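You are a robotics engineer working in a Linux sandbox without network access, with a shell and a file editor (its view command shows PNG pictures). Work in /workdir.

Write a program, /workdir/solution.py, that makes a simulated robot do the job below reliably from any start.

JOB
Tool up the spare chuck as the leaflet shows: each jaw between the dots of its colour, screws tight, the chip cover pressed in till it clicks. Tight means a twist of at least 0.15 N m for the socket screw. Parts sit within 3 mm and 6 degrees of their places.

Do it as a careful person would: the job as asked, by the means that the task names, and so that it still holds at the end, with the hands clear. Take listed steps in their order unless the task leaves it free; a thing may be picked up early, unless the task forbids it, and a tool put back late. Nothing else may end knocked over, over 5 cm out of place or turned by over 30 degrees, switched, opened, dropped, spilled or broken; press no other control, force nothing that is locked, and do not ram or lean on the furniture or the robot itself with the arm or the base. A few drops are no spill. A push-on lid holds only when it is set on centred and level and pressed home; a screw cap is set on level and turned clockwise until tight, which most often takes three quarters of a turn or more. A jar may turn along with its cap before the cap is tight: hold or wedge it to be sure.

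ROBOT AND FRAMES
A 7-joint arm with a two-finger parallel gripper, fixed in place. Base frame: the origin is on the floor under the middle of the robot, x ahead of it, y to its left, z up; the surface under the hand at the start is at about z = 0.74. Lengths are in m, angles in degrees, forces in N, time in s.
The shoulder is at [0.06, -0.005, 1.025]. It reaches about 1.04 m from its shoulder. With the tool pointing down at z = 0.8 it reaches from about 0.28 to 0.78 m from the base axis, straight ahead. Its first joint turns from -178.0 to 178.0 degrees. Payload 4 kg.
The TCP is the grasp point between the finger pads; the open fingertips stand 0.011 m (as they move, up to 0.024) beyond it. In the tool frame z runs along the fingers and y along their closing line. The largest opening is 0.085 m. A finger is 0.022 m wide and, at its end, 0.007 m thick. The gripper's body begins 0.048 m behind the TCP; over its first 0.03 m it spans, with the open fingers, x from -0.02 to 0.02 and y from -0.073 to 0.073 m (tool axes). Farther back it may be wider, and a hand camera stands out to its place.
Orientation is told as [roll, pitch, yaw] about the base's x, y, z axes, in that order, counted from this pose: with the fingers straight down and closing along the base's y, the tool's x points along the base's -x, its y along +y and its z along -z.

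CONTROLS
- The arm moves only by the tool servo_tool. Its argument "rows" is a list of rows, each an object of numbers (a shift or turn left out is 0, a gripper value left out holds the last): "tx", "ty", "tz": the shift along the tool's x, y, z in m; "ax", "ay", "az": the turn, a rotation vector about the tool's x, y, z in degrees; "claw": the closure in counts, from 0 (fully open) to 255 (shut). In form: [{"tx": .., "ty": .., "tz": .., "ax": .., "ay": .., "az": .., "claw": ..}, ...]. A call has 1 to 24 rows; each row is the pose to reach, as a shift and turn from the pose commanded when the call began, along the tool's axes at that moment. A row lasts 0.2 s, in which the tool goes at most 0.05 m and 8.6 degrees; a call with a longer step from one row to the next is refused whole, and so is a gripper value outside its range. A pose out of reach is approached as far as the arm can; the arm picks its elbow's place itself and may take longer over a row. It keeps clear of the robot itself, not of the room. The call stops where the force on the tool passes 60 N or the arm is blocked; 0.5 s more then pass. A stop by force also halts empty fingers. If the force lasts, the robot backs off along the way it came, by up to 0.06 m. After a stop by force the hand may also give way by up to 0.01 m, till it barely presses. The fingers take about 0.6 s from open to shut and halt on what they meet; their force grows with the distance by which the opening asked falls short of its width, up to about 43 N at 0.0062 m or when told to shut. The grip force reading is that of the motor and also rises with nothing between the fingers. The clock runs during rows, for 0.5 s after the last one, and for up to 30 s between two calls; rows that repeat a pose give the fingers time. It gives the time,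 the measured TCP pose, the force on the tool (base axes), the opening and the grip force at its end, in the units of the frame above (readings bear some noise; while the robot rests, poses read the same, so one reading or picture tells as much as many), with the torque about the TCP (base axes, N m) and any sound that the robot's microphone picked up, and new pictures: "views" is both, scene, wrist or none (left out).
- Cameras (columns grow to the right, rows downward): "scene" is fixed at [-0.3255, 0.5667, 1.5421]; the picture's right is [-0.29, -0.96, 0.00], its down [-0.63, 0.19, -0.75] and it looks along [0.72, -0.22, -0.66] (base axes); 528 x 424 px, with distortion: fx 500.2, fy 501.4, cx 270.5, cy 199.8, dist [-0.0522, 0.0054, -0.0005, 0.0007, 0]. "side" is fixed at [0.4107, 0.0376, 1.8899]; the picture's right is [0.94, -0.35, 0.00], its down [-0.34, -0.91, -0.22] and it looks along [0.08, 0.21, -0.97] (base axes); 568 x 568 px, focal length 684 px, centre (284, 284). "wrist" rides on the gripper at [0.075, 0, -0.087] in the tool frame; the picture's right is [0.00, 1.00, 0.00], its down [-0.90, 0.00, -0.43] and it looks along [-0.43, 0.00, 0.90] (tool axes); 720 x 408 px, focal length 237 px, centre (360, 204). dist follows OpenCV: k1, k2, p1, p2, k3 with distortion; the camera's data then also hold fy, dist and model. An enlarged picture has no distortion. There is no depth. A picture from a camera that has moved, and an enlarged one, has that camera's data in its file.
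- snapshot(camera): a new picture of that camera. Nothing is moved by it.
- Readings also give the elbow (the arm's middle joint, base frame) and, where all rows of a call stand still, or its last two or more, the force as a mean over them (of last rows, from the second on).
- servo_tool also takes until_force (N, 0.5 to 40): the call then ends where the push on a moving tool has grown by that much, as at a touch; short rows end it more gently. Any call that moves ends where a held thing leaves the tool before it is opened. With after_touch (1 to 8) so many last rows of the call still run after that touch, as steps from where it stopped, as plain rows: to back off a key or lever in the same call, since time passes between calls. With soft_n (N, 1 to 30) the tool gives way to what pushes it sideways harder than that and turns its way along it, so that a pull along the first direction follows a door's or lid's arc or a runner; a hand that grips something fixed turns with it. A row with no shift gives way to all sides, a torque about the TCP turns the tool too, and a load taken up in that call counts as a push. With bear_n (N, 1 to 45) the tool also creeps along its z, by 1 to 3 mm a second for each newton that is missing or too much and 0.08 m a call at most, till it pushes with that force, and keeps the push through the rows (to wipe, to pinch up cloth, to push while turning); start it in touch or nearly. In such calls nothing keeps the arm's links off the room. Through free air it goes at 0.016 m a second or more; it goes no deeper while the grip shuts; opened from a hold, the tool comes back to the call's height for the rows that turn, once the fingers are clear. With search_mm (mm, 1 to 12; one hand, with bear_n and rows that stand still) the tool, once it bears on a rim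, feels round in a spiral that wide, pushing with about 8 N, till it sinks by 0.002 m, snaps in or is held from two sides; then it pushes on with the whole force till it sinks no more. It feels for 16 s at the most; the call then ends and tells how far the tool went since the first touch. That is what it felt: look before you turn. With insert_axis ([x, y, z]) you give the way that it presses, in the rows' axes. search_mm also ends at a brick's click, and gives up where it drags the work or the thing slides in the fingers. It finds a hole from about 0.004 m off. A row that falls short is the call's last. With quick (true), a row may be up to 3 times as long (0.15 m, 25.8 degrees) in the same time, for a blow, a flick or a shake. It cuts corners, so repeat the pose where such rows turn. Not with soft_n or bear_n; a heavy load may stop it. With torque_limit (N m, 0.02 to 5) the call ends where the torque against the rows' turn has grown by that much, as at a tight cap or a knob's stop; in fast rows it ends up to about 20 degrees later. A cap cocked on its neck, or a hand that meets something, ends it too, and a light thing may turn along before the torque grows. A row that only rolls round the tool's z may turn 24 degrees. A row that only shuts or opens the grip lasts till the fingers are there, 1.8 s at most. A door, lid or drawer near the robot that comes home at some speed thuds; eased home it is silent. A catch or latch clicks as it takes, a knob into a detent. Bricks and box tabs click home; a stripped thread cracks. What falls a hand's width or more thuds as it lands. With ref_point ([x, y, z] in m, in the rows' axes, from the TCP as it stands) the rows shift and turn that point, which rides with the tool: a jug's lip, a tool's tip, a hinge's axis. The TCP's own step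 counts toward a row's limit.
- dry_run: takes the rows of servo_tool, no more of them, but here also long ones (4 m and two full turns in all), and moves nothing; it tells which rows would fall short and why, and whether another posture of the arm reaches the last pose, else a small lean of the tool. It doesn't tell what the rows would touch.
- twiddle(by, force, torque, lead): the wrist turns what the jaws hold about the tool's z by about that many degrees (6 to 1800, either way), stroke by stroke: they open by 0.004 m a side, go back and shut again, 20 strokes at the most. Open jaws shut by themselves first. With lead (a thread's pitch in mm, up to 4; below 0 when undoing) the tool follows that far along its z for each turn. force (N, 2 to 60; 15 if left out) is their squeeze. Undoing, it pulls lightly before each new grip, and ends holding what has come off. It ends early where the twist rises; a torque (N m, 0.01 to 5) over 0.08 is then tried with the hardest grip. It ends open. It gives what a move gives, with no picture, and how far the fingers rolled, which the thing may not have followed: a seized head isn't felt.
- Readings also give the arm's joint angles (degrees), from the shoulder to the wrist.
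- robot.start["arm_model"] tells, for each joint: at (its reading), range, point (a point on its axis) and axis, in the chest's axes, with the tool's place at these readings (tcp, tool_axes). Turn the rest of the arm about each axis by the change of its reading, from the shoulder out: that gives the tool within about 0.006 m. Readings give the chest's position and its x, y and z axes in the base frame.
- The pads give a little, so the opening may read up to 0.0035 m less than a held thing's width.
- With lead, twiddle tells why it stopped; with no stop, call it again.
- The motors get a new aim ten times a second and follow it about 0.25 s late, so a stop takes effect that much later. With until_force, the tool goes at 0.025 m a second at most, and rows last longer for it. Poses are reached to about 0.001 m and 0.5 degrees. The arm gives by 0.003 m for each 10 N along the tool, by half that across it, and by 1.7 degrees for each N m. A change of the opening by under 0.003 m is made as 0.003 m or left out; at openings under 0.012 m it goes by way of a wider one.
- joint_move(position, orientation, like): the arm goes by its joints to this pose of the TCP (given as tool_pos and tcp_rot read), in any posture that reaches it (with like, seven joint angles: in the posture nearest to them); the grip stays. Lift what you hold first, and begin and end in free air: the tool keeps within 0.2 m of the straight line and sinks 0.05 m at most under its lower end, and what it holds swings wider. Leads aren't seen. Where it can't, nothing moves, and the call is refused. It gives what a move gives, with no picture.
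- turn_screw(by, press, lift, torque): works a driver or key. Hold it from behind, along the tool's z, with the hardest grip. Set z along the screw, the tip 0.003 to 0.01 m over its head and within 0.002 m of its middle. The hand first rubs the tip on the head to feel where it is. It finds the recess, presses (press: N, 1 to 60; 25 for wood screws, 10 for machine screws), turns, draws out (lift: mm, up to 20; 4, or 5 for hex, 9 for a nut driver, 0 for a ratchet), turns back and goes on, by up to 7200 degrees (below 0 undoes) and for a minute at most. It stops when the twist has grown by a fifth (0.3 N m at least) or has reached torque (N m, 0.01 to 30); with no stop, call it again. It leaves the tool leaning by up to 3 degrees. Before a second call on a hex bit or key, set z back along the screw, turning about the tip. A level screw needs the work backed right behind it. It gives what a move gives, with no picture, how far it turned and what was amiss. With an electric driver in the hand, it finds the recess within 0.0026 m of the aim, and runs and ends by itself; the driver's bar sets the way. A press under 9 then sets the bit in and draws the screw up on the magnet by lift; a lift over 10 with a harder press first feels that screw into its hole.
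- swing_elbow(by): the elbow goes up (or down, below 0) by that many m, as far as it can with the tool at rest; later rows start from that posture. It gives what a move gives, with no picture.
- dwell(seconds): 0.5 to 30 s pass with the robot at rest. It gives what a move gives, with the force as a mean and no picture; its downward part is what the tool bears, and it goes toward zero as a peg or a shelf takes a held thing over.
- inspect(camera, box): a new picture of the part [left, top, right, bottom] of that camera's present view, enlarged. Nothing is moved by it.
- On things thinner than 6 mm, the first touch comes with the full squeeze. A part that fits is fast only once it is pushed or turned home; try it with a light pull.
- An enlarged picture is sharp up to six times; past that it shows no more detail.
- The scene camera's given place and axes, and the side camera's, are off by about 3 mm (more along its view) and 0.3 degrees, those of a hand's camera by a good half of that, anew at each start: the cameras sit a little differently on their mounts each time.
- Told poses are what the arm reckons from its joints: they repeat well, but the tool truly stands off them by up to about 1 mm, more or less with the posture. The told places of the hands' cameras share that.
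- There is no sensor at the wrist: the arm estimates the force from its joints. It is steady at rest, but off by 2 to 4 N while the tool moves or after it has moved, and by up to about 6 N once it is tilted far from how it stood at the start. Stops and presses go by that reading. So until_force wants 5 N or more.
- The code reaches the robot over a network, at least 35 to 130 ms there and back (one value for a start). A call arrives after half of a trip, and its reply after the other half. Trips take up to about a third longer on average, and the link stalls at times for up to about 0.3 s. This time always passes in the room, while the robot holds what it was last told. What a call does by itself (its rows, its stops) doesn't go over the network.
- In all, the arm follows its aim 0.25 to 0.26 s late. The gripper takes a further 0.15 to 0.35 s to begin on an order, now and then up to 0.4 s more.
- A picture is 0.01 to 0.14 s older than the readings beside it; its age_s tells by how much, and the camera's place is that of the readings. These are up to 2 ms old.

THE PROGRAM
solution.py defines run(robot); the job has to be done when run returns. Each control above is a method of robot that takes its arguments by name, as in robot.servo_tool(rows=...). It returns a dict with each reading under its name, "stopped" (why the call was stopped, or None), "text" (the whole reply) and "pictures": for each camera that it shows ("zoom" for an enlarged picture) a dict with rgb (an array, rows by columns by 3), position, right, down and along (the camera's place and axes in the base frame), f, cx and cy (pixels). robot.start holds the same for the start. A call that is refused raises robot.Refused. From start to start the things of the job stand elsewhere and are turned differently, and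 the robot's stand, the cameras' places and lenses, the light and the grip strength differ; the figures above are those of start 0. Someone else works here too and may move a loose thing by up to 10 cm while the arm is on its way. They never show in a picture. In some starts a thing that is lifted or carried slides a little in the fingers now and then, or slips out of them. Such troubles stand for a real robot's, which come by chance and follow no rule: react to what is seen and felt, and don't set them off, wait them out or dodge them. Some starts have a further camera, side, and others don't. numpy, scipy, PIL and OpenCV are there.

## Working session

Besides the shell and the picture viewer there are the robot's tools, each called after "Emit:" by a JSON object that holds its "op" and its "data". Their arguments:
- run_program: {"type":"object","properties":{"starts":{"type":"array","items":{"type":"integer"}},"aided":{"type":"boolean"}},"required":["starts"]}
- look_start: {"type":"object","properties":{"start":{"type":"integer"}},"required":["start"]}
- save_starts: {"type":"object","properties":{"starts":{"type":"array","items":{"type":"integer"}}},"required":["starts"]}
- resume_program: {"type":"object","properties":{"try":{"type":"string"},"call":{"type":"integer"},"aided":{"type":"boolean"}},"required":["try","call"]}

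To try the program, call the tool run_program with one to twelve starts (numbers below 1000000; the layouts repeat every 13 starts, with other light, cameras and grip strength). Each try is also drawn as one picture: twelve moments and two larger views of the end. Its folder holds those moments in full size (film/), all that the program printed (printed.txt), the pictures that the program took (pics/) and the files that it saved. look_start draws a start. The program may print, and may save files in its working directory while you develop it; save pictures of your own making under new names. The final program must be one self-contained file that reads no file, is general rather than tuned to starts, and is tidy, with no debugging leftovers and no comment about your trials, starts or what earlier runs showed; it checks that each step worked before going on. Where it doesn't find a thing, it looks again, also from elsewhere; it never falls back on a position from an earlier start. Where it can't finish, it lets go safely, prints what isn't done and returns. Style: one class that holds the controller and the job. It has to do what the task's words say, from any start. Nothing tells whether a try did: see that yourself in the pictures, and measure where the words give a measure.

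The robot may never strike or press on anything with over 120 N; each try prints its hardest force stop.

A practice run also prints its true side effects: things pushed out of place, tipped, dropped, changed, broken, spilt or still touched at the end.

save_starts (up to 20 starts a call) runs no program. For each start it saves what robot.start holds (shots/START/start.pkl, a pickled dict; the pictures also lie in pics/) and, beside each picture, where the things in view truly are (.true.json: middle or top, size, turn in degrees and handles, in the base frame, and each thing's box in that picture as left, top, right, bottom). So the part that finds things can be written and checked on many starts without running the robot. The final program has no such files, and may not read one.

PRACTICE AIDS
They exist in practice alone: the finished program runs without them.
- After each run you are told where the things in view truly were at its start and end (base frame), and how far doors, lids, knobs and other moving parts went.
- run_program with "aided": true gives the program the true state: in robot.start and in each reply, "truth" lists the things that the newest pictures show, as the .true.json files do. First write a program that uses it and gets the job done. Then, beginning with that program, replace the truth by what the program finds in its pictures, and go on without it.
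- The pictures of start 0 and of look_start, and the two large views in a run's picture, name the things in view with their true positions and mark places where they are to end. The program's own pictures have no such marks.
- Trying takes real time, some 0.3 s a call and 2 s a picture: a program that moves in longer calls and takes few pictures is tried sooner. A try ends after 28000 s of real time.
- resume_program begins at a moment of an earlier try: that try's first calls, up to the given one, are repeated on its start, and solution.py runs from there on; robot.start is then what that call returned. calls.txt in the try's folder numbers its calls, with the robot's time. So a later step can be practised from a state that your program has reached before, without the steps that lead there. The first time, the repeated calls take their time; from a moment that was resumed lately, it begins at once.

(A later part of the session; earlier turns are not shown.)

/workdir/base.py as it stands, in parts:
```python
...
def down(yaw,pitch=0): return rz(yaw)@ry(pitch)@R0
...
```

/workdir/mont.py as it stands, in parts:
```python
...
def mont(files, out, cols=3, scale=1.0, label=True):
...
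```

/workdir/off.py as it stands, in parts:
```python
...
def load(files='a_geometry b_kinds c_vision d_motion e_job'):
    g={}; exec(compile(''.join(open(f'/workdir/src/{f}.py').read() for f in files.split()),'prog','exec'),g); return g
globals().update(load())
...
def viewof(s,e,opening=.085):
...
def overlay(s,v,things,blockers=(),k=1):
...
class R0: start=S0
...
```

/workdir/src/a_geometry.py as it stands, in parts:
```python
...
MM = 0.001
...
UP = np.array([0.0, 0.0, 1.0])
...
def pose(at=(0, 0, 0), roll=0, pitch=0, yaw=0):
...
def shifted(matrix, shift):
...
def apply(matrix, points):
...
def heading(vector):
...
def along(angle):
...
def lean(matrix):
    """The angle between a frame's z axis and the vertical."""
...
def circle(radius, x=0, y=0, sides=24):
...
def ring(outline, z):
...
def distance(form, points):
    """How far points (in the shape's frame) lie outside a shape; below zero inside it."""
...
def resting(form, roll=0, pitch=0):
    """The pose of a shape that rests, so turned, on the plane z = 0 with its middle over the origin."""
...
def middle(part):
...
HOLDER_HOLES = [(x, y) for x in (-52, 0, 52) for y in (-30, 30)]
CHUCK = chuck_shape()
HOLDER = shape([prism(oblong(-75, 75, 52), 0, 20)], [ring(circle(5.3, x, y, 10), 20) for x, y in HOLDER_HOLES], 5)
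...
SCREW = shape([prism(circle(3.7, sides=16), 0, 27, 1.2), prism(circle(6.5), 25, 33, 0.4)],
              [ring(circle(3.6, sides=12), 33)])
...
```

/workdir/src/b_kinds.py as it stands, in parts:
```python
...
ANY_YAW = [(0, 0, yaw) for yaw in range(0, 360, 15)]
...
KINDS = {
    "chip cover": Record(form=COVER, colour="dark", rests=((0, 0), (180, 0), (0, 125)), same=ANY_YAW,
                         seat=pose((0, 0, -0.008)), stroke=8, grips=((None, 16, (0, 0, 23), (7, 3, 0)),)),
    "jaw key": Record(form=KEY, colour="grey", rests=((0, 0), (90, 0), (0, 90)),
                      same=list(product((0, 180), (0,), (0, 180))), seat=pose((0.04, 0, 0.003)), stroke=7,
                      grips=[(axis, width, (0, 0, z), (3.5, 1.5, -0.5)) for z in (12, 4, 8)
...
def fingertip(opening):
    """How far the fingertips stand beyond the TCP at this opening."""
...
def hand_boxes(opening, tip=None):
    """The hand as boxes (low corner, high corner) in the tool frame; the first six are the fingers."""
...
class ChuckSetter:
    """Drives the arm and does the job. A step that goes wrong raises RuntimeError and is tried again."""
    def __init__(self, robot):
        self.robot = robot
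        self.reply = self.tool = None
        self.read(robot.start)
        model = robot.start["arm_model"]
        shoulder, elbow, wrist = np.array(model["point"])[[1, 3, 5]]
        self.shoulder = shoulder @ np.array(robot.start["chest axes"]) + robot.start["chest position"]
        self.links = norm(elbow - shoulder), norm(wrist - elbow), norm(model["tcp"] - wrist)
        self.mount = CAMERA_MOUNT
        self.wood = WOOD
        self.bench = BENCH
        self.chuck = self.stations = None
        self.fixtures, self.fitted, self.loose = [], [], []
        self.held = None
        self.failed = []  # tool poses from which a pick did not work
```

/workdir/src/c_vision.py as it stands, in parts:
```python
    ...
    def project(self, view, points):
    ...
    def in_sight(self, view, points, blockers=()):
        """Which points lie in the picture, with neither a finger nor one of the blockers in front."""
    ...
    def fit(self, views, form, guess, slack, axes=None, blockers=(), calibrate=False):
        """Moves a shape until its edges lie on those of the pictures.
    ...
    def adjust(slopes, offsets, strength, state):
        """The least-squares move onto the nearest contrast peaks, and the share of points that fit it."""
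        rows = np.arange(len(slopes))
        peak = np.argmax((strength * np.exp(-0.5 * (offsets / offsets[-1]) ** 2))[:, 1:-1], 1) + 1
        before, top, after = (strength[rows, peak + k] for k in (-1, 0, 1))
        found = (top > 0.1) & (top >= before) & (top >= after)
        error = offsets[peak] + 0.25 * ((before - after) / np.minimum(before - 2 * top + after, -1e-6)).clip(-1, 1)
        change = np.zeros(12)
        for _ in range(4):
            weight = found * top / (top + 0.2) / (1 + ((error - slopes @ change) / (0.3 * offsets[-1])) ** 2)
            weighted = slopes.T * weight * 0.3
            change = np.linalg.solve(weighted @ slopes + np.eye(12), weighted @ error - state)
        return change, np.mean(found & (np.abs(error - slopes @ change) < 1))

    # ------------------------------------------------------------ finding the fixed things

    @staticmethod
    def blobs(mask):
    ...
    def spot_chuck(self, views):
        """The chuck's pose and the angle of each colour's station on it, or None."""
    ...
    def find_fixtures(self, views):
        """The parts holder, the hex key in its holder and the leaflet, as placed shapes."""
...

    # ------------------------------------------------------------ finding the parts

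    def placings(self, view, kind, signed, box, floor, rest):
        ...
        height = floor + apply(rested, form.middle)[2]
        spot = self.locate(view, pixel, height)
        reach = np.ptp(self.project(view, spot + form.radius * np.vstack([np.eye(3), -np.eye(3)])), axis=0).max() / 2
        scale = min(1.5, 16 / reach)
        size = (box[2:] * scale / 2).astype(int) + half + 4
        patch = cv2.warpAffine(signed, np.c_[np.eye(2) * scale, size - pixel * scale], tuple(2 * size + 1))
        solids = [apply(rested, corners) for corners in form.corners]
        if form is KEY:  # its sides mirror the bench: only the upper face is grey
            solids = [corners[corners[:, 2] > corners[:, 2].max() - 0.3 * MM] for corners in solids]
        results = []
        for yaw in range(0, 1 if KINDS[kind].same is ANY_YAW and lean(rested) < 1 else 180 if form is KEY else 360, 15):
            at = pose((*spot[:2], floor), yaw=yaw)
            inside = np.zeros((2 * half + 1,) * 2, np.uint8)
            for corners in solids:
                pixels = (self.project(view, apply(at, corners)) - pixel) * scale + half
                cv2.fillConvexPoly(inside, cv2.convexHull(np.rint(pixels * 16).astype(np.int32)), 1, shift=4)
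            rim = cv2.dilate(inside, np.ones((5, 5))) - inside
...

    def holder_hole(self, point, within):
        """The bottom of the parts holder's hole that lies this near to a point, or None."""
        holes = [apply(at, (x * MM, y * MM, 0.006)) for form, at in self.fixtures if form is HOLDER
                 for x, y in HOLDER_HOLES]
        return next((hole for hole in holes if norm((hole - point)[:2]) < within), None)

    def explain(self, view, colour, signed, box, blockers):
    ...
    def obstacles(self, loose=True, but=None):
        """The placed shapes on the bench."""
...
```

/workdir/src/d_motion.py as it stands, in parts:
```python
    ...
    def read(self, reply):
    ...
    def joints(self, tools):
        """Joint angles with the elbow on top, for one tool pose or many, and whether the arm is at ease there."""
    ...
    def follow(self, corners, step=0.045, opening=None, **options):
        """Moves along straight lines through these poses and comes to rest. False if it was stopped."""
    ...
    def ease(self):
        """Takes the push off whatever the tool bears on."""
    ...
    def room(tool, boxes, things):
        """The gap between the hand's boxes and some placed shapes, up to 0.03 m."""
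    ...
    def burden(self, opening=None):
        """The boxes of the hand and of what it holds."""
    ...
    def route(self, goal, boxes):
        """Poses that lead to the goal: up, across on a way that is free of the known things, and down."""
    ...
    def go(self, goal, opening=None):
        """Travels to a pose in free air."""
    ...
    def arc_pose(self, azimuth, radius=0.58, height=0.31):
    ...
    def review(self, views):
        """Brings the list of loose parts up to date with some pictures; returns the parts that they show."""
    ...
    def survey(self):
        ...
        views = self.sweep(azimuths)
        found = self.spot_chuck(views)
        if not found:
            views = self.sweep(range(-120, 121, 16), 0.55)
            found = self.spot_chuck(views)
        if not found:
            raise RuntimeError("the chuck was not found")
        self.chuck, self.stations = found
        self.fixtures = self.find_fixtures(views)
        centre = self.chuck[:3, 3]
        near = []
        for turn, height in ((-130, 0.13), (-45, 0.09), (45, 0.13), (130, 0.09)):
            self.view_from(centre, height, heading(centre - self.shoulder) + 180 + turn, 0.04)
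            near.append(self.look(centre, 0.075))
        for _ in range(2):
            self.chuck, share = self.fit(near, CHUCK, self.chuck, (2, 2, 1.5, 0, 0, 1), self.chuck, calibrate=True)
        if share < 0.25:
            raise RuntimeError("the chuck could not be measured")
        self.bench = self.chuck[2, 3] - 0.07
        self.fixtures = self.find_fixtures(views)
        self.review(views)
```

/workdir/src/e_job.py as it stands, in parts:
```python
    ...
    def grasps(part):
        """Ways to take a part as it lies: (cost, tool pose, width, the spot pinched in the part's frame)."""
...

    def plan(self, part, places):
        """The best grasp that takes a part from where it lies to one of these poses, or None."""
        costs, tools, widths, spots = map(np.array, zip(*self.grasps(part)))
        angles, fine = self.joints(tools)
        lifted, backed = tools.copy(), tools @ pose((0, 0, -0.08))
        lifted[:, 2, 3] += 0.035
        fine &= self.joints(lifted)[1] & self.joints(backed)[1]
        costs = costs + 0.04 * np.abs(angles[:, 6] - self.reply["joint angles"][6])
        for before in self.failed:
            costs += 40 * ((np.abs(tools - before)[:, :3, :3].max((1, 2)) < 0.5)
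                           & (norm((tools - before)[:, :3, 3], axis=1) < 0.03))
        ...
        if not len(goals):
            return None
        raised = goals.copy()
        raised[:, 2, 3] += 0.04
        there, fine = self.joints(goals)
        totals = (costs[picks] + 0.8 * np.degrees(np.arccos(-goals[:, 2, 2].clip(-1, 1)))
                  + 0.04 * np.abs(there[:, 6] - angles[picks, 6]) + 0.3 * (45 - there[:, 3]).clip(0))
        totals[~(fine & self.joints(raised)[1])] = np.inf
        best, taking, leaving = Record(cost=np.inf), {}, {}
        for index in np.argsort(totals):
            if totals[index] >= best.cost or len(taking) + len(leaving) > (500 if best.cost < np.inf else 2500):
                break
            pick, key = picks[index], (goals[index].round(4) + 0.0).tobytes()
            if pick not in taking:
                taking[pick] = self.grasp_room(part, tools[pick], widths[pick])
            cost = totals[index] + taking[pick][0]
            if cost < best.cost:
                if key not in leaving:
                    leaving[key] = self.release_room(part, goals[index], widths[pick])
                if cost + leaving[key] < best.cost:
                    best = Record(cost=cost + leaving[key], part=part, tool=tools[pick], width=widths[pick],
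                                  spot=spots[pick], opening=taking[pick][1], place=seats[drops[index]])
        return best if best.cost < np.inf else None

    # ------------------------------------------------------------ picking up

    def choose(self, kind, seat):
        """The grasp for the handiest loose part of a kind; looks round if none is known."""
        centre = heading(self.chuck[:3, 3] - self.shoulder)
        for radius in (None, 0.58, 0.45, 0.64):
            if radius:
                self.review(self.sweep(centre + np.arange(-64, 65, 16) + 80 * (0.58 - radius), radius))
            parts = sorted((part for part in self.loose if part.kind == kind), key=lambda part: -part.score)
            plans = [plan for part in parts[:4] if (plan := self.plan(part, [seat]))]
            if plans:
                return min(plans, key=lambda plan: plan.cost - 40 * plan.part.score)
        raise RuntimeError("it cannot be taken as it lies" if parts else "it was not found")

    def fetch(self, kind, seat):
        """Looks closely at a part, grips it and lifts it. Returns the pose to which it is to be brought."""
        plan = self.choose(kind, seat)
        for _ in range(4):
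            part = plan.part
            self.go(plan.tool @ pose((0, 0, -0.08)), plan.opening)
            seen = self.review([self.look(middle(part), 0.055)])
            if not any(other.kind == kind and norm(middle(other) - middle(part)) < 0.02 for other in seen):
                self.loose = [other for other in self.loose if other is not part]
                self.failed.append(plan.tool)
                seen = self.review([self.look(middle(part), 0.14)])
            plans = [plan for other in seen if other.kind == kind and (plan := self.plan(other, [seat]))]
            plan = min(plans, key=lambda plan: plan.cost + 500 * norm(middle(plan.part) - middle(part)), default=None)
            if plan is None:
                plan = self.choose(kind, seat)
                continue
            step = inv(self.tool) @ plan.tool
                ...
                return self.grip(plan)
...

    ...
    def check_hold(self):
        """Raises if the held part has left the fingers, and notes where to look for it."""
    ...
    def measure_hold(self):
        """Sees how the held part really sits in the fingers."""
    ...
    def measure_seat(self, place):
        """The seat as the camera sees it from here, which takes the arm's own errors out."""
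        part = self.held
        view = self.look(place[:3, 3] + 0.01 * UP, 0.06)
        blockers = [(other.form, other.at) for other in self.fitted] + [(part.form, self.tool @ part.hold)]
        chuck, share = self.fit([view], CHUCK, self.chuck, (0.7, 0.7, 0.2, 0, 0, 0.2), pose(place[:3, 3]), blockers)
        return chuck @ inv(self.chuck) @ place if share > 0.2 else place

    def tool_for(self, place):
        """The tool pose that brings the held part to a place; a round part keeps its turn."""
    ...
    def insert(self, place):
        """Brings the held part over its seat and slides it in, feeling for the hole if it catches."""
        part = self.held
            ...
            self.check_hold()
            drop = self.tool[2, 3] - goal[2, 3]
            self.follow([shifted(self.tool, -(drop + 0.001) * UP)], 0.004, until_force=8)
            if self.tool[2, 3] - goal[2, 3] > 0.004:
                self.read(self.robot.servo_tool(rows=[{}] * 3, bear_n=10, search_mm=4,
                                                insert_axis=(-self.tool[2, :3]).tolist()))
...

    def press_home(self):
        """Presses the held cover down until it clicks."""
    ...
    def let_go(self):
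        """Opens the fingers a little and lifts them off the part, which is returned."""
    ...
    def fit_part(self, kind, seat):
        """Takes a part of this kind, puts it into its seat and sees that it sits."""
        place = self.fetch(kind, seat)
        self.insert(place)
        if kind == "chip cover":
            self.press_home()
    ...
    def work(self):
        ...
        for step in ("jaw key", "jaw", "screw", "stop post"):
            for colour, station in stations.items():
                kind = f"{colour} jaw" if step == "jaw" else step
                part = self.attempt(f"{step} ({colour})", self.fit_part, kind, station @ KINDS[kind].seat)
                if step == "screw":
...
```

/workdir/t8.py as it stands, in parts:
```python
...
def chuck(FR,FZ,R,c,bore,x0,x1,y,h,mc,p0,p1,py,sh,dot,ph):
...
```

View /workdir/pics/m.png

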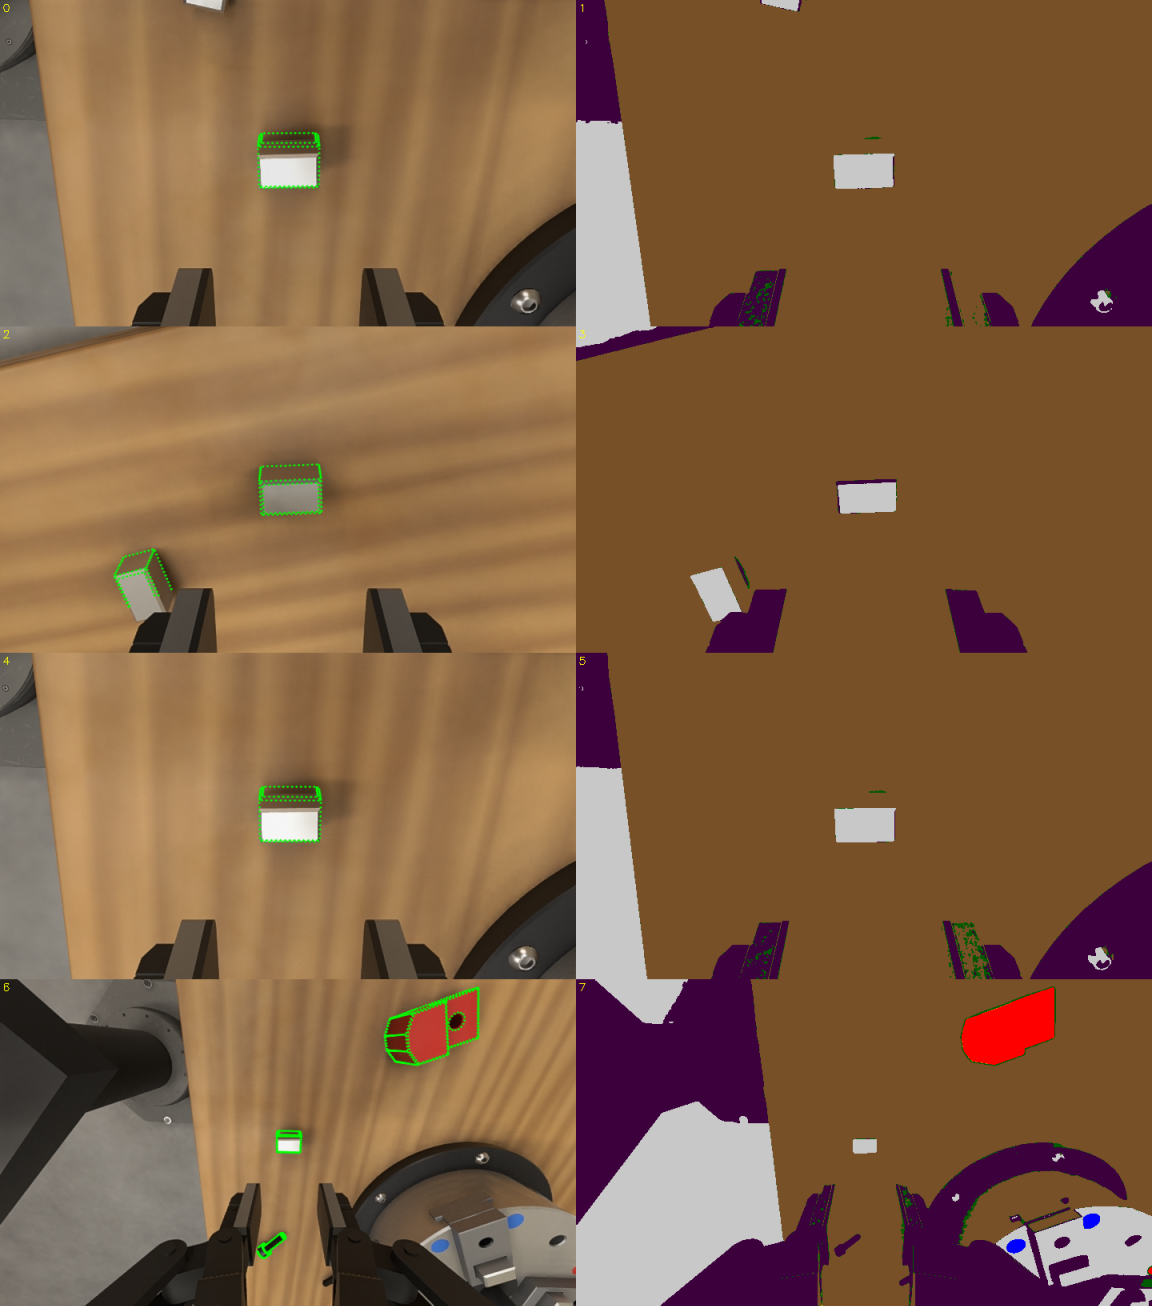

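```bash
cd /workdir; python3 - <<'EOF'
def sub(p,a,b):
    s=open(p).read(); assert s.count(a)==1,(p,a,s.count(a)); open(p,'w').write(s.replace(a,b))
sub('src/c_vision.py',"corners[:, 2].max() - 0.3 * MM]","corners[:, 2].max() - MM]")
sub('src/c_vision.py','''    # ------------------------------------------------------------ finding the parts
''','''    def find_spots(self, views):
        """Points on the open bench, within easy reach, where a part may be set down."""
        disc = np.vstack([ring(circle(radius, sides=12), 0) for radius in (15, 30, 50)]) * MM
        spots, centre = [], heading(self.chuck[:3, 3] - self.shoulder)
        for radius, turn in product((0.42, 0.47, 0.52, 0.57, 0.62), range(-60, 61, 5)):
            spot = np.r_[self.shoulder[:2], self.bench] + radius * along(centre + turn)
            bare = np.zeros(len(disc), bool)
            for view in views:
                seen = self.in_sight(view, spot + disc)
                columns, rows = self.project(view, spot + disc[seen]).round().astype(int).T
                bare[seen] |= view.colours["wood"][rows, columns]
            if bare.all():
                spots.append(spot)
        return spots

    # ------------------------------------------------------------ finding the parts
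''')
sub('src/c_vision.py','''    def holder_hole(self, point, within):
        """The bottom of the parts holder's hole that lies this near to a point, or None."""
        holes = [apply(at, (x * MM, y * MM, 0.006)) for form, at in self.fixtures if form is HOLDER
                 for x, y in HOLDER_HOLES]
        return next((hole for hole in holes if norm((hole - point)[:2]) < within), None)
''','''    def holder_holes(self):
        """The bottoms of the parts holder's holes."""
        return [apply(at, (x * MM, y * MM, 0.006)) for form, at in self.fixtures if form is HOLDER
                for x, y in HOLDER_HOLES]

    def holder_hole(self, point, within):
        return next((hole for hole in self.holder_holes() if norm((hole - point)[:2]) < within), None)
''')
sub('src/d_motion.py','''        self.fixtures = self.find_fixtures(views)
        self.review(views)''','''        self.fixtures, self.spots = self.find_fixtures(views), self.find_spots(views)
        self.review(views)''')
sub('src/b_kinds.py','self.fixtures, self.fitted, self.loose = [], [], []','self.fixtures, self.spots, self.fitted, self.loose = [], [], [], []')
sub('src/e_job.py','''    # ------------------------------------------------------------ picking up
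''','''    def free_spots(self, part):
        """A few spots on the bench, well clear of everything else and not far from the part."""
        others = self.obstacles(but=part)

        def merit(spot):
            gap = min(distance(form, apply(inv(at), [spot + 0.01 * UP]))[0] for form, at in others)
            return min(gap, 0.09) - 0.1 * norm(spot - middle(part)) if gap > 0.045 else -1
        spots = []
        for spot in sorted(self.spots, key=merit, reverse=True):
            if merit(spot) > -1 and all(norm(spot - other) > 0.09 for other in spots):
                spots.append(spot)
        return spots[:4]

    def detour(self, part, seat):
        """A grasp that takes a part to a place from which it gets to its seat more easily, or None."""
        rests, spots = KINDS[part.kind].rests, self.free_spots(part)

        def places(rest):
            turns = 1 if KINDS[part.kind].same is ANY_YAW and rest[1] == 0 else 12
            return [pose(spot, yaw=30 * turn) @ resting(part.form, *rest) for spot in spots for turn in range(turns)]

        def leads_on(place, goals):
            at, part.at = part.at, place
            plan = self.plan(part, goals)
            part.at = at
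            return plan is not None
        if part.form is SCREW:
            ready = [pose(hole) for hole in self.holder_holes()
                     if all(norm((other.at[:3, 3] - hole)[:2]) > 0.03 for other in self.loose)]
        else:
            ready = places(rests[0])
        plan = self.plan(part, [place for place in ready if leads_on(place, [seat])])
        for rest in rests:
            if plan is None:
                plan = self.plan(part, places(rest), lambda place: leads_on(place, [seat] + ready))
        return plan

    def best_plan(self, parts, seat, near=None):
        """The best way to get one of these parts to a seat, straight or by a detour; None if there is none."""
        for planner in (lambda part: self.plan(part, [seat]), lambda part: self.detour(part, seat)):
            plans = [plan for part in parts if (plan := planner(part))]
            if plans:
                return min(plans, key=lambda plan: plan.cost - 40 * plan.part.score
                           + (0 if near is None else 500 * norm(middle(plan.part) - near)))
        return None

    # ------------------------------------------------------------ picking up
''')
sub('src/e_job.py','''    def plan(self, part, places):
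        """The best grasp that takes a part from where it lies to one of these poses, or None."""
''','''    def plan(self, part, places, suits=lambda place: True):
        """The best grasp that takes a part from where it lies to one of these poses that suits, or None."""
        if not places:
            return None
''')
sub('src/e_job.py','best, taking, leaving = Record(cost=np.inf), {}, {}','best, taking, leaving, suiting = Record(cost=np.inf), {}, {}, {}')
sub('src/e_job.py','''                if cost + leaving[key] < best.cost:
                    best =''','''                which = drops[index] // len(same)
                if cost + leaving[key] < best.cost and which not in suiting:
                    suiting[which] = suits(places[which])
                if cost + leaving[key] < best.cost and suiting[which]:
                    best =''')
sub('src/e_job.py','''            plans = [plan for part in parts[:4] if (plan := self.plan(part, [seat]))]
            if plans:
                return min(plans, key=lambda plan: plan.cost - 40 * plan.part.score)
''','''            if plan := self.best_plan(parts[:4], seat):
                return plan
''')
sub('src/e_job.py','''            plans = [plan for other in seen if other.kind == kind and (plan := self.plan(other, [seat]))]
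            plan = min(plans, key=lambda plan: plan.cost + 500 * norm(middle(plan.part) - middle(part)), default=None)
''','''            plan = self.best_plan([other for other in seen if other.kind == kind], seat, middle(part))
''')
sub('src/e_job.py','''        """The seat as the camera sees it from here, which takes the arm's own errors out."""
        part = self.held
''','''        """A seat in the chuck or the holder as the camera sees it from here, which takes the arm's errors out."""
        part = self.held
        form, at, slack = CHUCK, self.chuck, (0.7, 0.7, 0.2, 0, 0, 0.2)
        if not self.on_chuck(place):
            form, at, slack = HOLDER, next(at for form, at in self.fixtures if form is HOLDER), (2, 2, 0, 0, 0, 1)
''')
sub('src/e_job.py','''        chuck, share = self.fit([view], CHUCK, self.chuck, (0.7, 0.7, 0.2, 0, 0, 0.2), pose(place[:3, 3]), blockers)
        return chuck @ inv(self.chuck) @ place if share > 0.2 else place
''','''        seen, share = self.fit([view], form, at, slack, pose(place[:3, 3]), blockers)
        return seen @ inv(at) @ place if share > 0.2 else place

    def on_chuck(self, at):
        return norm((at - self.chuck)[:2, 3]) < 0.085
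''')
sub('src/e_job.py','''            drop = self.tool[2, 3] - goal[2, 3]
            self.follow([shifted(self.tool, -(drop + 0.001) * UP)], 0.004, until_force=8)
            if self.tool[2, 3] - goal[2, 3] > 0.004:
''','''            for _ in range(2):
                if self.tool[2, 3] - goal[2, 3] > 0.004:
                    self.ease()
                    self.follow([shifted(self.tool, (goal - self.tool)[2, 3] * UP)], 0.004, until_force=8)
            if self.tool[2, 3] - goal[2, 3] > 0.004:
''')
sub('src/e_job.py','''    def press_home(self):''','''    def set_down(self, place):
        """Puts the held part on the bench or into the holder, to take it anew."""
        if self.held.form is SCREW and self.holder_hole(place[:3, 3], MM) is not None:
            self.insert(place)
        else:
            self.go(shifted(place @ inv(self.held.hold), 0.015 * UP))
            self.measure_hold()
            goal = self.tool_for(place)
            self.follow([shifted(goal, 0.008 * UP)])
            self.follow([shifted(self.tool, (goal - self.tool)[2, 3] * UP)], 0.003, until_force=6)
            self.check_hold()
        part = self.let_go()
        part.at = place
        self.loose.append(part)

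    def press_home(self):''')
sub('src/e_job.py','''        place = self.fetch(kind, seat)
        self.insert(place)
''','''        for _ in range(4):
            place = self.fetch(kind, seat)
            if self.on_chuck(place):
                break
            self.set_down(place)
        else:
            raise RuntimeError("it could not be brought into a handy position")
        self.insert(place)
''')
sub('src/e_job.py','''            for colour, station in stations.items():
                kind = f"{colour} jaw" if step == "jaw" else step
''','''            kinds = {colour: f"{colour} jaw" if step == "jaw" else step for colour in stations}
            for colour in sorted(stations, key=lambda colour: -norm(
                    (stations[colour] @ KINDS[kinds[colour]].seat)[:3, 3] - self.shoulder)):
                kind, station = kinds[colour], stations[colour]
''')
EOF
cat > ed.py <<'EOF'
def sub(p,a,b):
    p='/workdir/src/'+p+'.py'; s=open(p).read(); assert s.count(a)==1,(p,a,s.count(a)); open(p,'w').write(s.replace(a,b))
EOF
cat > t10.py <<'EOF'
# planner offline on the recorded surveys
from off import *
for st in map(int,sys.argv[1:]):
    L=pickle.load(open(f'runs/007_start{st}/log.pkl','rb')); s=ChuckSetter(R0); t0=time.time()
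    V=[viewof(s,e) for e in L if e['tag']=='survey']; th=L[-1]['things']
    s.chuck,s.stations=s.spot_chuck(V); s.fixtures=s.find_fixtures(V); s.review(V); s.spots=s.find_spots(V)
    print(st,st%13,'chuck',s.chuck[:2,3],len(s.loose),'parts',len(s.spots),'spots',round(time.time()-t0,1))
    s.tool=s.arc_pose(40); s.reply=dict(s.reply); s.reply['joint angles']=s.joints(s.tool)[0][0]
    stations={c:s.chuck@pose(yaw=a) for c,a in s.stations.items()}
    steps=[('chip cover',s.chuck)]
    for k in ('jaw key','jaw','screw','stop post'):
        steps+=sorted([(f'{c} jaw' if k=='jaw' else k,stn) for c,stn in stations.items()],key=lambda x:-norm((x[1]@KINDS[x[0]].seat)[:3,3]-s.shoulder))
    for kind,stn in steps:
      for hop in range(4):
        t0=time.time(); seat=stn@KINDS[kind].seat
        parts=[p for p in s.loose if p.kind==kind]
        pl=s.best_plan(parts,seat); t1=time.time()
        if not pl: print('   NO PLAN',kind,[(middle(p),round(lean(p.at))) for p in parts],round(t1-t0,1)); break
        goal=pl.place@inv(pl.part.at)@pl.tool; direct=s.on_chuck(pl.place)
        try:
            s.route(pl.tool@pose((0,0,-.08)),hand_boxes(pl.opening)); s.tool=shifted(pl.tool,.035*UP); s.reply['joint angles']=s.joints(s.tool)[0][0]
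            s.loose=[p for p in s.loose if p is not pl.part]; pl.part.hold=inv(pl.tool)@pl.part.at; s.held=pl.part; s.reply['opening']=pl.width
            s.route(shifted(goal,(KINDS[kind].stroke*MM+.012)*UP),s.burden()); r=''
        except RuntimeError as e: r=str(e)
        if pl.cost>30 or r or t1-t0>2 or not direct: print('   %-10s %s lean %2d cost %3d tilt %2d/%2d w %.3f op %.3f cpu %.1f+%.1f %s'%(kind,middle(pl.part),lean(pl.part.at),pl.cost,lean(pl.tool),lean(goal),pl.width,pl.opening,t1-t0,time.time()-t1,r),'' if direct else 'DETOUR %s lean %d'%(pl.place[:3,3],lean(pl.place)))
        s.held=None; s.loose=[p for p in s.loose if p is not pl.part]; pl.part.at=seat if direct else pl.place; (s.fitted if direct else s.loose).append(pl.part); s.tool=shifted(goal,.1*UP); s.reply['joint angles']=s.joints(s.tool)[0][0]
        if direct: break
EOF
export OMP_NUM_THREADS=1; (timeout 560 python3 -u t10.py 101 102 103 104 105 106 > o1.txt 2>&1 & timeout 560 python3 -u t10.py 107 108 109 110 111 112 > o2.txt 2>&1; wait); cat o1.txt o2.txt
```

```text
101 10 chuck [0.642 0.218] 13 parts 40 spots 5.3
   screw      [0.525 0.121 0.746] lean 83 cost  16 tilt  0/ 0 w 0.014 op 0.026 cpu 1.2+0.1  DETOUR [0.456 0.096 0.744] lean 83
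   screw      [0.464 0.11  0.746] lean 83 cost  87 tilt 31/51 w 0.014 op 0.026 cpu 0.1+0.3  
102 11 chuck [0.536 0.324] 13 parts 31 spots 6.6
   jaw key    [0.422 0.302 0.748] lean  0 cost  70 tilt 21/21 w 0.012 op 0.024 cpu 0.8+0.2  
   screw      [0.458 0.138 0.746] lean 83 cost  86 tilt 31/51 w 0.014 op 0.026 cpu 0.2+0.1  
   stop post  [0.555 0.458 0.748] lean 89 cost   8 tilt  0/ 0 w 0.016 op 0.028 cpu 0.5+0.1  DETOUR [0.332 0.352 0.748] lean 89
   stop post  [0.332 0.378 0.748] lean 89 cost  79 tilt 32/57 w 0.016 op 0.028 cpu 0.0+0.1  
103 12 chuck [0.609 0.184] 13 parts 41 spots 6.5
   screw      [0.751 0.082 0.746] lean 83 cost   9 tilt  0/ 0 w 0.014 op 0.026 cpu 0.7+0.1  DETOUR [0.506 0.442 0.744] lean 83
   screw      [0.506 0.426 0.746] lean 83 cost  85 tilt 31/51 w 0.014 op 0.026 cpu 0.1+0.1  
104 0 chuck [0.501 0.36 ] 13 parts 33 spots 6.0
   yellow jaw [0.289 0.731 0.758] lean  0 cost  23 tilt 14/13 w 0.024 op 0.036 cpu 0.8+0.0  DETOUR [0.105 0.612 0.74 ] lean 0
   screw      [0.394 0.215 0.746] lean 83 cost  86 tilt 32/51 w 0.014 op 0.026 cpu 0.1+0.2  
   screw      [0.483 0.232 0.746] lean 83 cost  37 tilt  7/ 7 w 0.014 op 0.026 cpu 1.0+0.0  DETOUR [0.442 0.153 0.744] lean 83
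   screw      [0.442 0.17  0.746] lean 83 cost 102 tilt 21/61 w 0.014 op 0.026 cpu 0.1+0.2  
105 1 chuck [ 0.51  -0.251] 12 parts 32 spots 6.2
   screw      [ 0.463 -0.385  0.746] lean 83 cost  86 tilt 31/51 w 0.014 op 0.026 cpu 0.2+0.2  
   NO PLAN stop post [] 0.0
106 2 chuck [0.362 0.432] 13 parts 35 spots 5.5
   jaw key    [0.407 0.533 0.748] lean  0 cost  45 tilt  7/ 7 w 0.020 op 0.032 cpu 0.3+0.1  
   screw      [0.366 0.266 0.746] lean 83 cost  88 tilt 32/50 w 0.014 op 0.026 cpu 0.1+0.1  
107 3 chuck [0.501 0.361] 13 parts 23 spots 5.4
   screw      [0.447 0.19  0.746] lean 83 cost  87 tilt 31/51 w 0.014 op 0.026 cpu 0.2+0.1  
108 4 chuck [ 0.51  -0.197] 13 parts 35 spots 6.5
109 5 chuck [0.573 0.289] 13 parts 40 spots 6.3
   jaw key    [0.566 0.566 0.748] lean  0 cost  36 tilt 14/14 w 0.020 op 0.032 cpu 0.1+0.1  
   screw      [0.589 0.082 0.746] lean 83 cost  93 tilt 21/61 w 0.014 op 0.026 cpu 0.1+0.2  
110 6 chuck [ 0.509 -0.201] 13 parts 33 spots 6.5
   screw      [ 0.417 -0.304  0.746] lean 83 cost  89 tilt 32/51 w 0.014 op 0.026 cpu 0.1+0.3  
   stop post  [ 0.604 -0.615  0.765] lean  0 cost  30 tilt 22/22 w 0.016 op 0.028 cpu 0.1+0.3  
   stop post  [ 0.602 -0.331  0.748] lean 89 cost  18 tilt  0/ 0 w 0.016 op 0.028 cpu 0.7+0.3  DETOUR [0.667 0.148 0.748] lean 89
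   stop post  [0.655 0.17  0.748] lean 89 cost  78 tilt 32/57 w 0.016 op 0.028 cpu 0.0+0.2  
111 7 chuck [0.644 0.218] 13 parts 37 spots 5.2
   screw      [0.515 0.062 0.746] lean 83 cost  48 tilt 21/21 w 0.014 op 0.026 cpu 1.0+0.0  DETOUR [0.387 0.316 0.744] lean 83
   screw      [0.387 0.332 0.746] lean 83 cost  88 tilt 32/50 w 0.014 op 0.026 cpu 0.1+0.2  
   stop post  [0.87  0.182 0.765] lean  0 cost  30 tilt 22/21 w 0.016 op 0.028 cpu 0.1+0.2  
112 8 chuck [ 0.658 -0.202] 13 parts 37 spots 5.3
   jaw key    [ 0.796 -0.147  0.748] lean  0 cost  46 tilt 14/13 w 0.012 op 0.024 cpu 1.1+0.1  
   jaw key    [ 0.729 -0.109  0.748] lean  0 cost  40 tilt  6/ 6 w 0.020 op 0.032 cpu 0.8+0.1  
   NO PLAN jaw key [(array([ 0.661, -0.092,  0.748]), 0)] 3.8
   screw      [ 0.51  -0.353  0.746] lean 83 cost  95 tilt 21/61 w 0.014 op 0.026 cpu 0.1+0.1  
```

```bash
cd /workdir; cat > t11.py <<'EOF'
from off import *
L=pickle.load(open(f'runs/007_start112/log.pkl','rb')); s=ChuckSetter(R0)
V=[viewof(s,e) for e in L if e['tag']=='survey']; th=L[-1]['things']
s.chuck,s.stations=s.spot_chuck(V); s.fixtures=s.find_fixtures(V); s.review(V); s.spots=s.find_spots(V)
print([(t['name'],t['centre'],t['yaw']) for t in th])
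p=min(s.loose,key=lambda p:norm(middle(p)[:2]-(.661,-.092))); print(heading(p.at[:,0]), heading(s.chuck[:,0]))
s.loose=[q for q in s.loose if q.kind!='jaw key' or q is p]
for c,tool,w,spot in s.grasps(p):
    if c>30: continue
    b=hand_boxes(w+.006,fingertip(w))
    print(round(c),w,round(heading(tool[:3,0])),round(lean(tool)),s.joints(tool)[1][0],[round(1000*s.room(tool,b[i:i+1],[(CHUCK,s.chuck)])) for i in range(10)],round(1000*s.room(tool,b,s.obstacles(but=p)[1:])))
mont([overlay(s,v,s.obstacles()) for v in V[2:4]],'pics/m.png',2,1)
EOF
python3 t11.py | head -40
```

```text
[('jaw key', [0.663, -0.09, 0.748], 62.0), ('top jaw', [0.587, -0.005, 0.758], 27.0), ('stop post', [0.483, -0.439, 0.765], -172.0), ('jaw key', [0.731, -0.107, 0.748], 82.0), ('top jaw', [0.667, 0.001, 0.758], -6.0), ('stop post', [0.496, -0.533, 0.765], 114.0), ('jaw key', [0.798, -0.145, 0.748], 124.0), ('top jaw', [0.724, 0.085, 0.758], -157.0), ('stop post', [0.526, -0.177, 0.765], 173.0), ('socket screw', [0.513, -0.352, 0.745], 176.0), ('socket screw', [0.572, -0.453, 0.762], -91.0), ('socket screw', [0.572, -0.505, 0.762], -91.0), ('chip cover', [0.624, 0.078, 0.755], -61.0), ('chuck parts holder', [0.602, -0.454, 0.75], -91.0), ('t-handle hex key', [0.737, -0.359, 0.803], -122.0), ('hex key holder', [0.737, -0.359, 0.76], -122.0), ('leaflet', [0.984, -0.136, 0.873], -94.0)]
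58.87798251243172 -120.12576898616942
0 0.02 -121 0 True [6, 10, 16, -4, 3, -3, -2, 30, 30, 30] 30
7 0.02 -121 0 True [6, 10, 16, -2, 5, -3, 0, 30, 30, 30] 30
14 0.02 -121 0 True [6, 10, 16, 0, 7, -3, 2, 30, 30, 30] 30
3 0.02 -121 7 True [5, 10, 17, -3, 3, 2, 3, 30, 30, 30] 30
10 0.02 -121 7 True [6, 10, 17, -1, 5, 2, 4, 30, 30, 30] 30
17 0.02 -121 7 True [6, 10, 17, 1, 7, 2, 5, 30, 30, 30] 30
3 0.02 -121 7 True [6, 10, 13, -5, 2, -6, -4, 22, 18, 30] 30
10 0.02 -121 7 True [6, 10, 13, -3, 4, -7, -2, 24, 19, 30] 30
17 0.02 -121 7 True [6, 10, 13, -1, 4, -7, 0, 26, 21, 30] 30
6 0.02 -121 14 True [5, 10, 20, -3, 3, 6, 9, 30, 30, 30] 28
13 0.02 -121 14 True [5, 10, 20, -1, 5, 6, 9, 30, 30, 30] 29
20 0.02 -121 14 True [6, 12, 20, 1, 7, 6, 9, 30, 30, 30] 30
6 0.02 -121 14 True [6, 10, 8, -6, 0, -11, -8, 15, 5, 30] 30
13 0.02 -121 14 True [6, 10, 8, -4, 0, -11, -6, 16, 7, 30] 30
20 0.02 -121 14 True [6, 10, 7, -2, -1, -11, -4, 18, 8, 30] 30
9 0.02 -121 22 True [5, 10, 22, -2, 3, 9, 15, 30, 30, 30] 24
16 0.02 -121 22 True [6, 12, 23, 0, 5, 10, 15, 30, 30, 30] 24
23 0.02 -121 22 True [6, 13, 23, 1, 7, 10, 16, 30, 30, 30] 24
9 0.02 -121 22 True [6, 9, 5, -5, -5, -14, -13, 6, -7, 30] 20
16 0.02 -121 22 True [6, 9, 4, -6, -5, -14, -11, 8, -7, 30] 20
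23 0.02 -121 22 True [6, 9, 3, -4, -6, -15, -9, 9, -7, 30] 20
13 0.02 -121 32 True [6, 13, 26, -2, 3, 13, 22, 30, 30, 30] 16
20 0.02 -121 32 True [7, 14, 26, 0, 5, 15, 23, 30, 30, 30] 16
27 0.02 -121 32 True [9, 16, 26, 1, 6, 15, 23, 30, 30, 30] 16
13 0.02 -121 32 True [5, 7, 3, -4, -10, -20, -21, -4, -25, 19] 18
20 0.02 -121 32 True [5, 7, 3, -5, -11, -18, -19, -3, -23, 20] 18
27 0.02 -121 32 True [5, 7, 2, -5, -12, -19, -19, -2, -21, 22] 18
17 0.02 -121 42 True [7, 14, 26, -2, 3, 19, 29, 30, 30, 30] 7
24 0.02 -121 42 True [9, 16, 27, 0, 5, 19, 29, 30, 30, 30] 7
17 0.02 -121 42 True [3, 7, 0, -7, -14, -29, -29, -15, -33, 3] 18
24 0.02 -121 42 True [3, 7, 0, -8, -15, -27, -28, -14, -33, 5] 18
21 0.02 -121 52 False [9, 16, 30, -1, 3, 22, 30, 30, 30, 30] -3
28 0.02 -121 52 False [10, 17, 30, 0, 5, 24, 30, 30, 30, 30] -3
21 0.02 -121 52 True [2, 4, -2, -9, -17, -22, -21, -29, -44, -9] 16
28 0.02 -121 52 True [2, 4, -3, -11, -19, -23, -22, -28, -44, -9] 16
25 0.02 -121 62 False [10, 17, 30, -1, 2, 28, 30, 30, 30, 30] -11
25 0.02 -121 62 True [0, 2, -3, -8, -12, -15, -19, -24, -44, -25] 12
0 0.02 59 0 True [-4, 3, -3, 6, 10, 16, -2, 30, 30, 30] 30
```

View /workdir/pics/m.png

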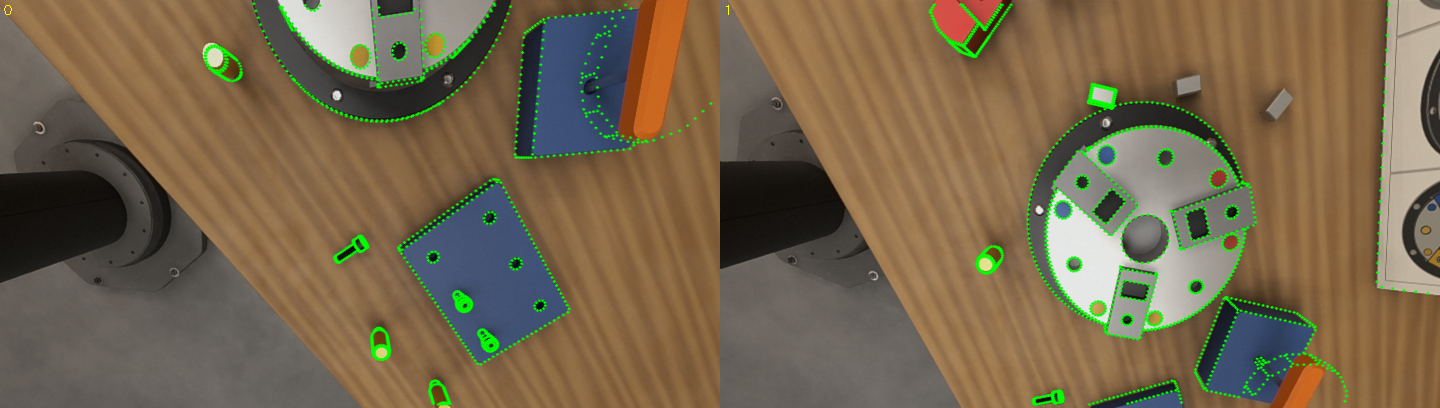

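```bash
cd /workdir; python3 - <<'EOF'
from ed import sub
sub('b_kinds','''                      grips=[(axis, width, (0, 0, z), (3.5, 1.5, -0.5)) for z in (12, 4, 8)
                             for axis, width in ((1, 20), (0, 12))]),''','''                      grips=KEY_GRIPS),''')
sub('b_kinds','''KINDS = {''','''KEY_GRIPS = ([(axis, width, (0, 0, z), (3.5, 1.5)) for z in (12, 4, 8) for axis, width in ((1, 20), (0, 12))]
             + [(1, 20, (x, 0, z), (3, 1.5)) for x in (-4, 4) for z in (2, 14)]
             + [(0, 12, (0, y, z), (3, 1.5)) for y in (-8, 8) for z in (2, 14)])
KINDS = {''')
sub('e_job','''            if axis is not None:
                yaws = [heading(part.at[:3, axis])] if abs(part.at[2, axis]) < 0.3 else []
            elif lean(part.at) < 15:
                yaws = np.arange(0, 180, 15) + heading(part.at[:3, 1])
''','''            slides = (0, 7, -7)
            if axis is not None:
                yaws = [heading(part.at[:3, axis])] if abs(part.at[2, axis]) < 0.3 else []
            elif lean(part.at) < 15:
                yaws, slides = np.arange(0, 180, 15) + heading(part.at[:3, 1]), (0,)
''')
sub('e_job','''                for order, depth in enumerate(depths):
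                    tool = shifted(frame, frame[:3, 2] * (depth * MM - fingertip(width * MM)))
                    yield 6 * rank + 7 * order + 0.4 * abs(tilt), tool, width * MM, spot
''','''                for (order, depth), slide in product(enumerate(depths), slides):
                    tool = shifted(frame, frame[:3, :3] @ (slide * MM, 0, depth * MM - fingertip(width * MM)))
                    yield 6 * min(rank, 7) + 7 * order + 0.4 * abs(tilt) + 3 * abs(slide), tool, width * MM, spot
''')
sub('e_job','''        goals = seats @ inv(part.at) @ tools[:, None]
        picks, drops = np.nonzero(fine[:, None] & (goals[..., 2, 2] < -0.45) & (np.abs(goals[..., 2, 1]) < 0.3))
        goals = goals[picks, drops]
''','''        holds = inv(part.at) @ tools
        picks, drops = np.nonzero(fine[:, None] & (holds[:, :3, 2] @ seats[:, 2, :3].T < -0.45)
                                  & (np.abs(holds[:, :3, 1] @ seats[:, 2, :3].T) < 0.3))
        goals = seats[drops] @ holds[picks]
''')
EOF
export OMP_NUM_THREADS=1; (timeout 560 python3 -u t10.py 102 106 > o1.txt 2>&1 & timeout 560 python3 -u t10.py 109 112 > o2.txt 2>&1; wait); cat o1.txt o2.txt; python3 build.py dev notight
```

```text
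102 11 chuck [0.536 0.324] 13 parts 31 spots 5.3
   jaw key    [0.422 0.302 0.748] lean  0 cost  81 tilt 14/14 w 0.012 op 0.024 cpu 1.5+0.1  
   screw      [0.458 0.138 0.746] lean 83 cost  86 tilt 31/51 w 0.014 op 0.026 cpu 0.3+0.1  
   stop post  [0.555 0.458 0.748] lean 89 cost   8 tilt  0/ 0 w 0.016 op 0.028 cpu 0.5+0.0  DETOUR [0.332 0.352 0.748] lean 89
   stop post  [0.332 0.378 0.748] lean 89 cost  79 tilt 32/57 w 0.016 op 0.028 cpu 0.0+0.1  
106 2 chuck [0.362 0.432] 13 parts 35 spots 6.5
   jaw key    [0.407 0.533 0.748] lean  0 cost  38 tilt  0/ 0 w 0.020 op 0.032 cpu 0.4+0.2  
   screw      [0.366 0.266 0.746] lean 83 cost  88 tilt 32/50 w 0.014 op 0.026 cpu 0.2+0.2  
109 5 chuck [0.573 0.289] 13 parts 40 spots 3.8
   jaw key    [0.566 0.566 0.748] lean  0 cost  40 tilt 13/14 w 0.012 op 0.024 cpu 0.1+0.1  
   screw      [0.589 0.082 0.746] lean 83 cost  93 tilt 21/61 w 0.014 op 0.026 cpu 0.1+0.1  
112 8 chuck [ 0.658 -0.202] 13 parts 37 spots 5.2
   jaw key    [ 0.729 -0.109  0.748] lean  0 cost  36 tilt  0/ 0 w 0.020 op 0.032 cpu 1.6+0.2  
   jaw key    [ 0.796 -0.147  0.748] lean  0 cost  43 tilt 14/13 w 0.012 op 0.024 cpu 1.6+0.1  
   jaw key    [ 0.661 -0.092  0.748] lean  0 cost  99 tilt  0/ 0 w 0.020 op 0.026 cpu 1.5+0.1  
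   screw      [ 0.51  -0.353  0.746] lean 83 cost  95 tilt 21/61 w 0.014 op 0.026 cpu 0.1+0.2  
1438 lines
```

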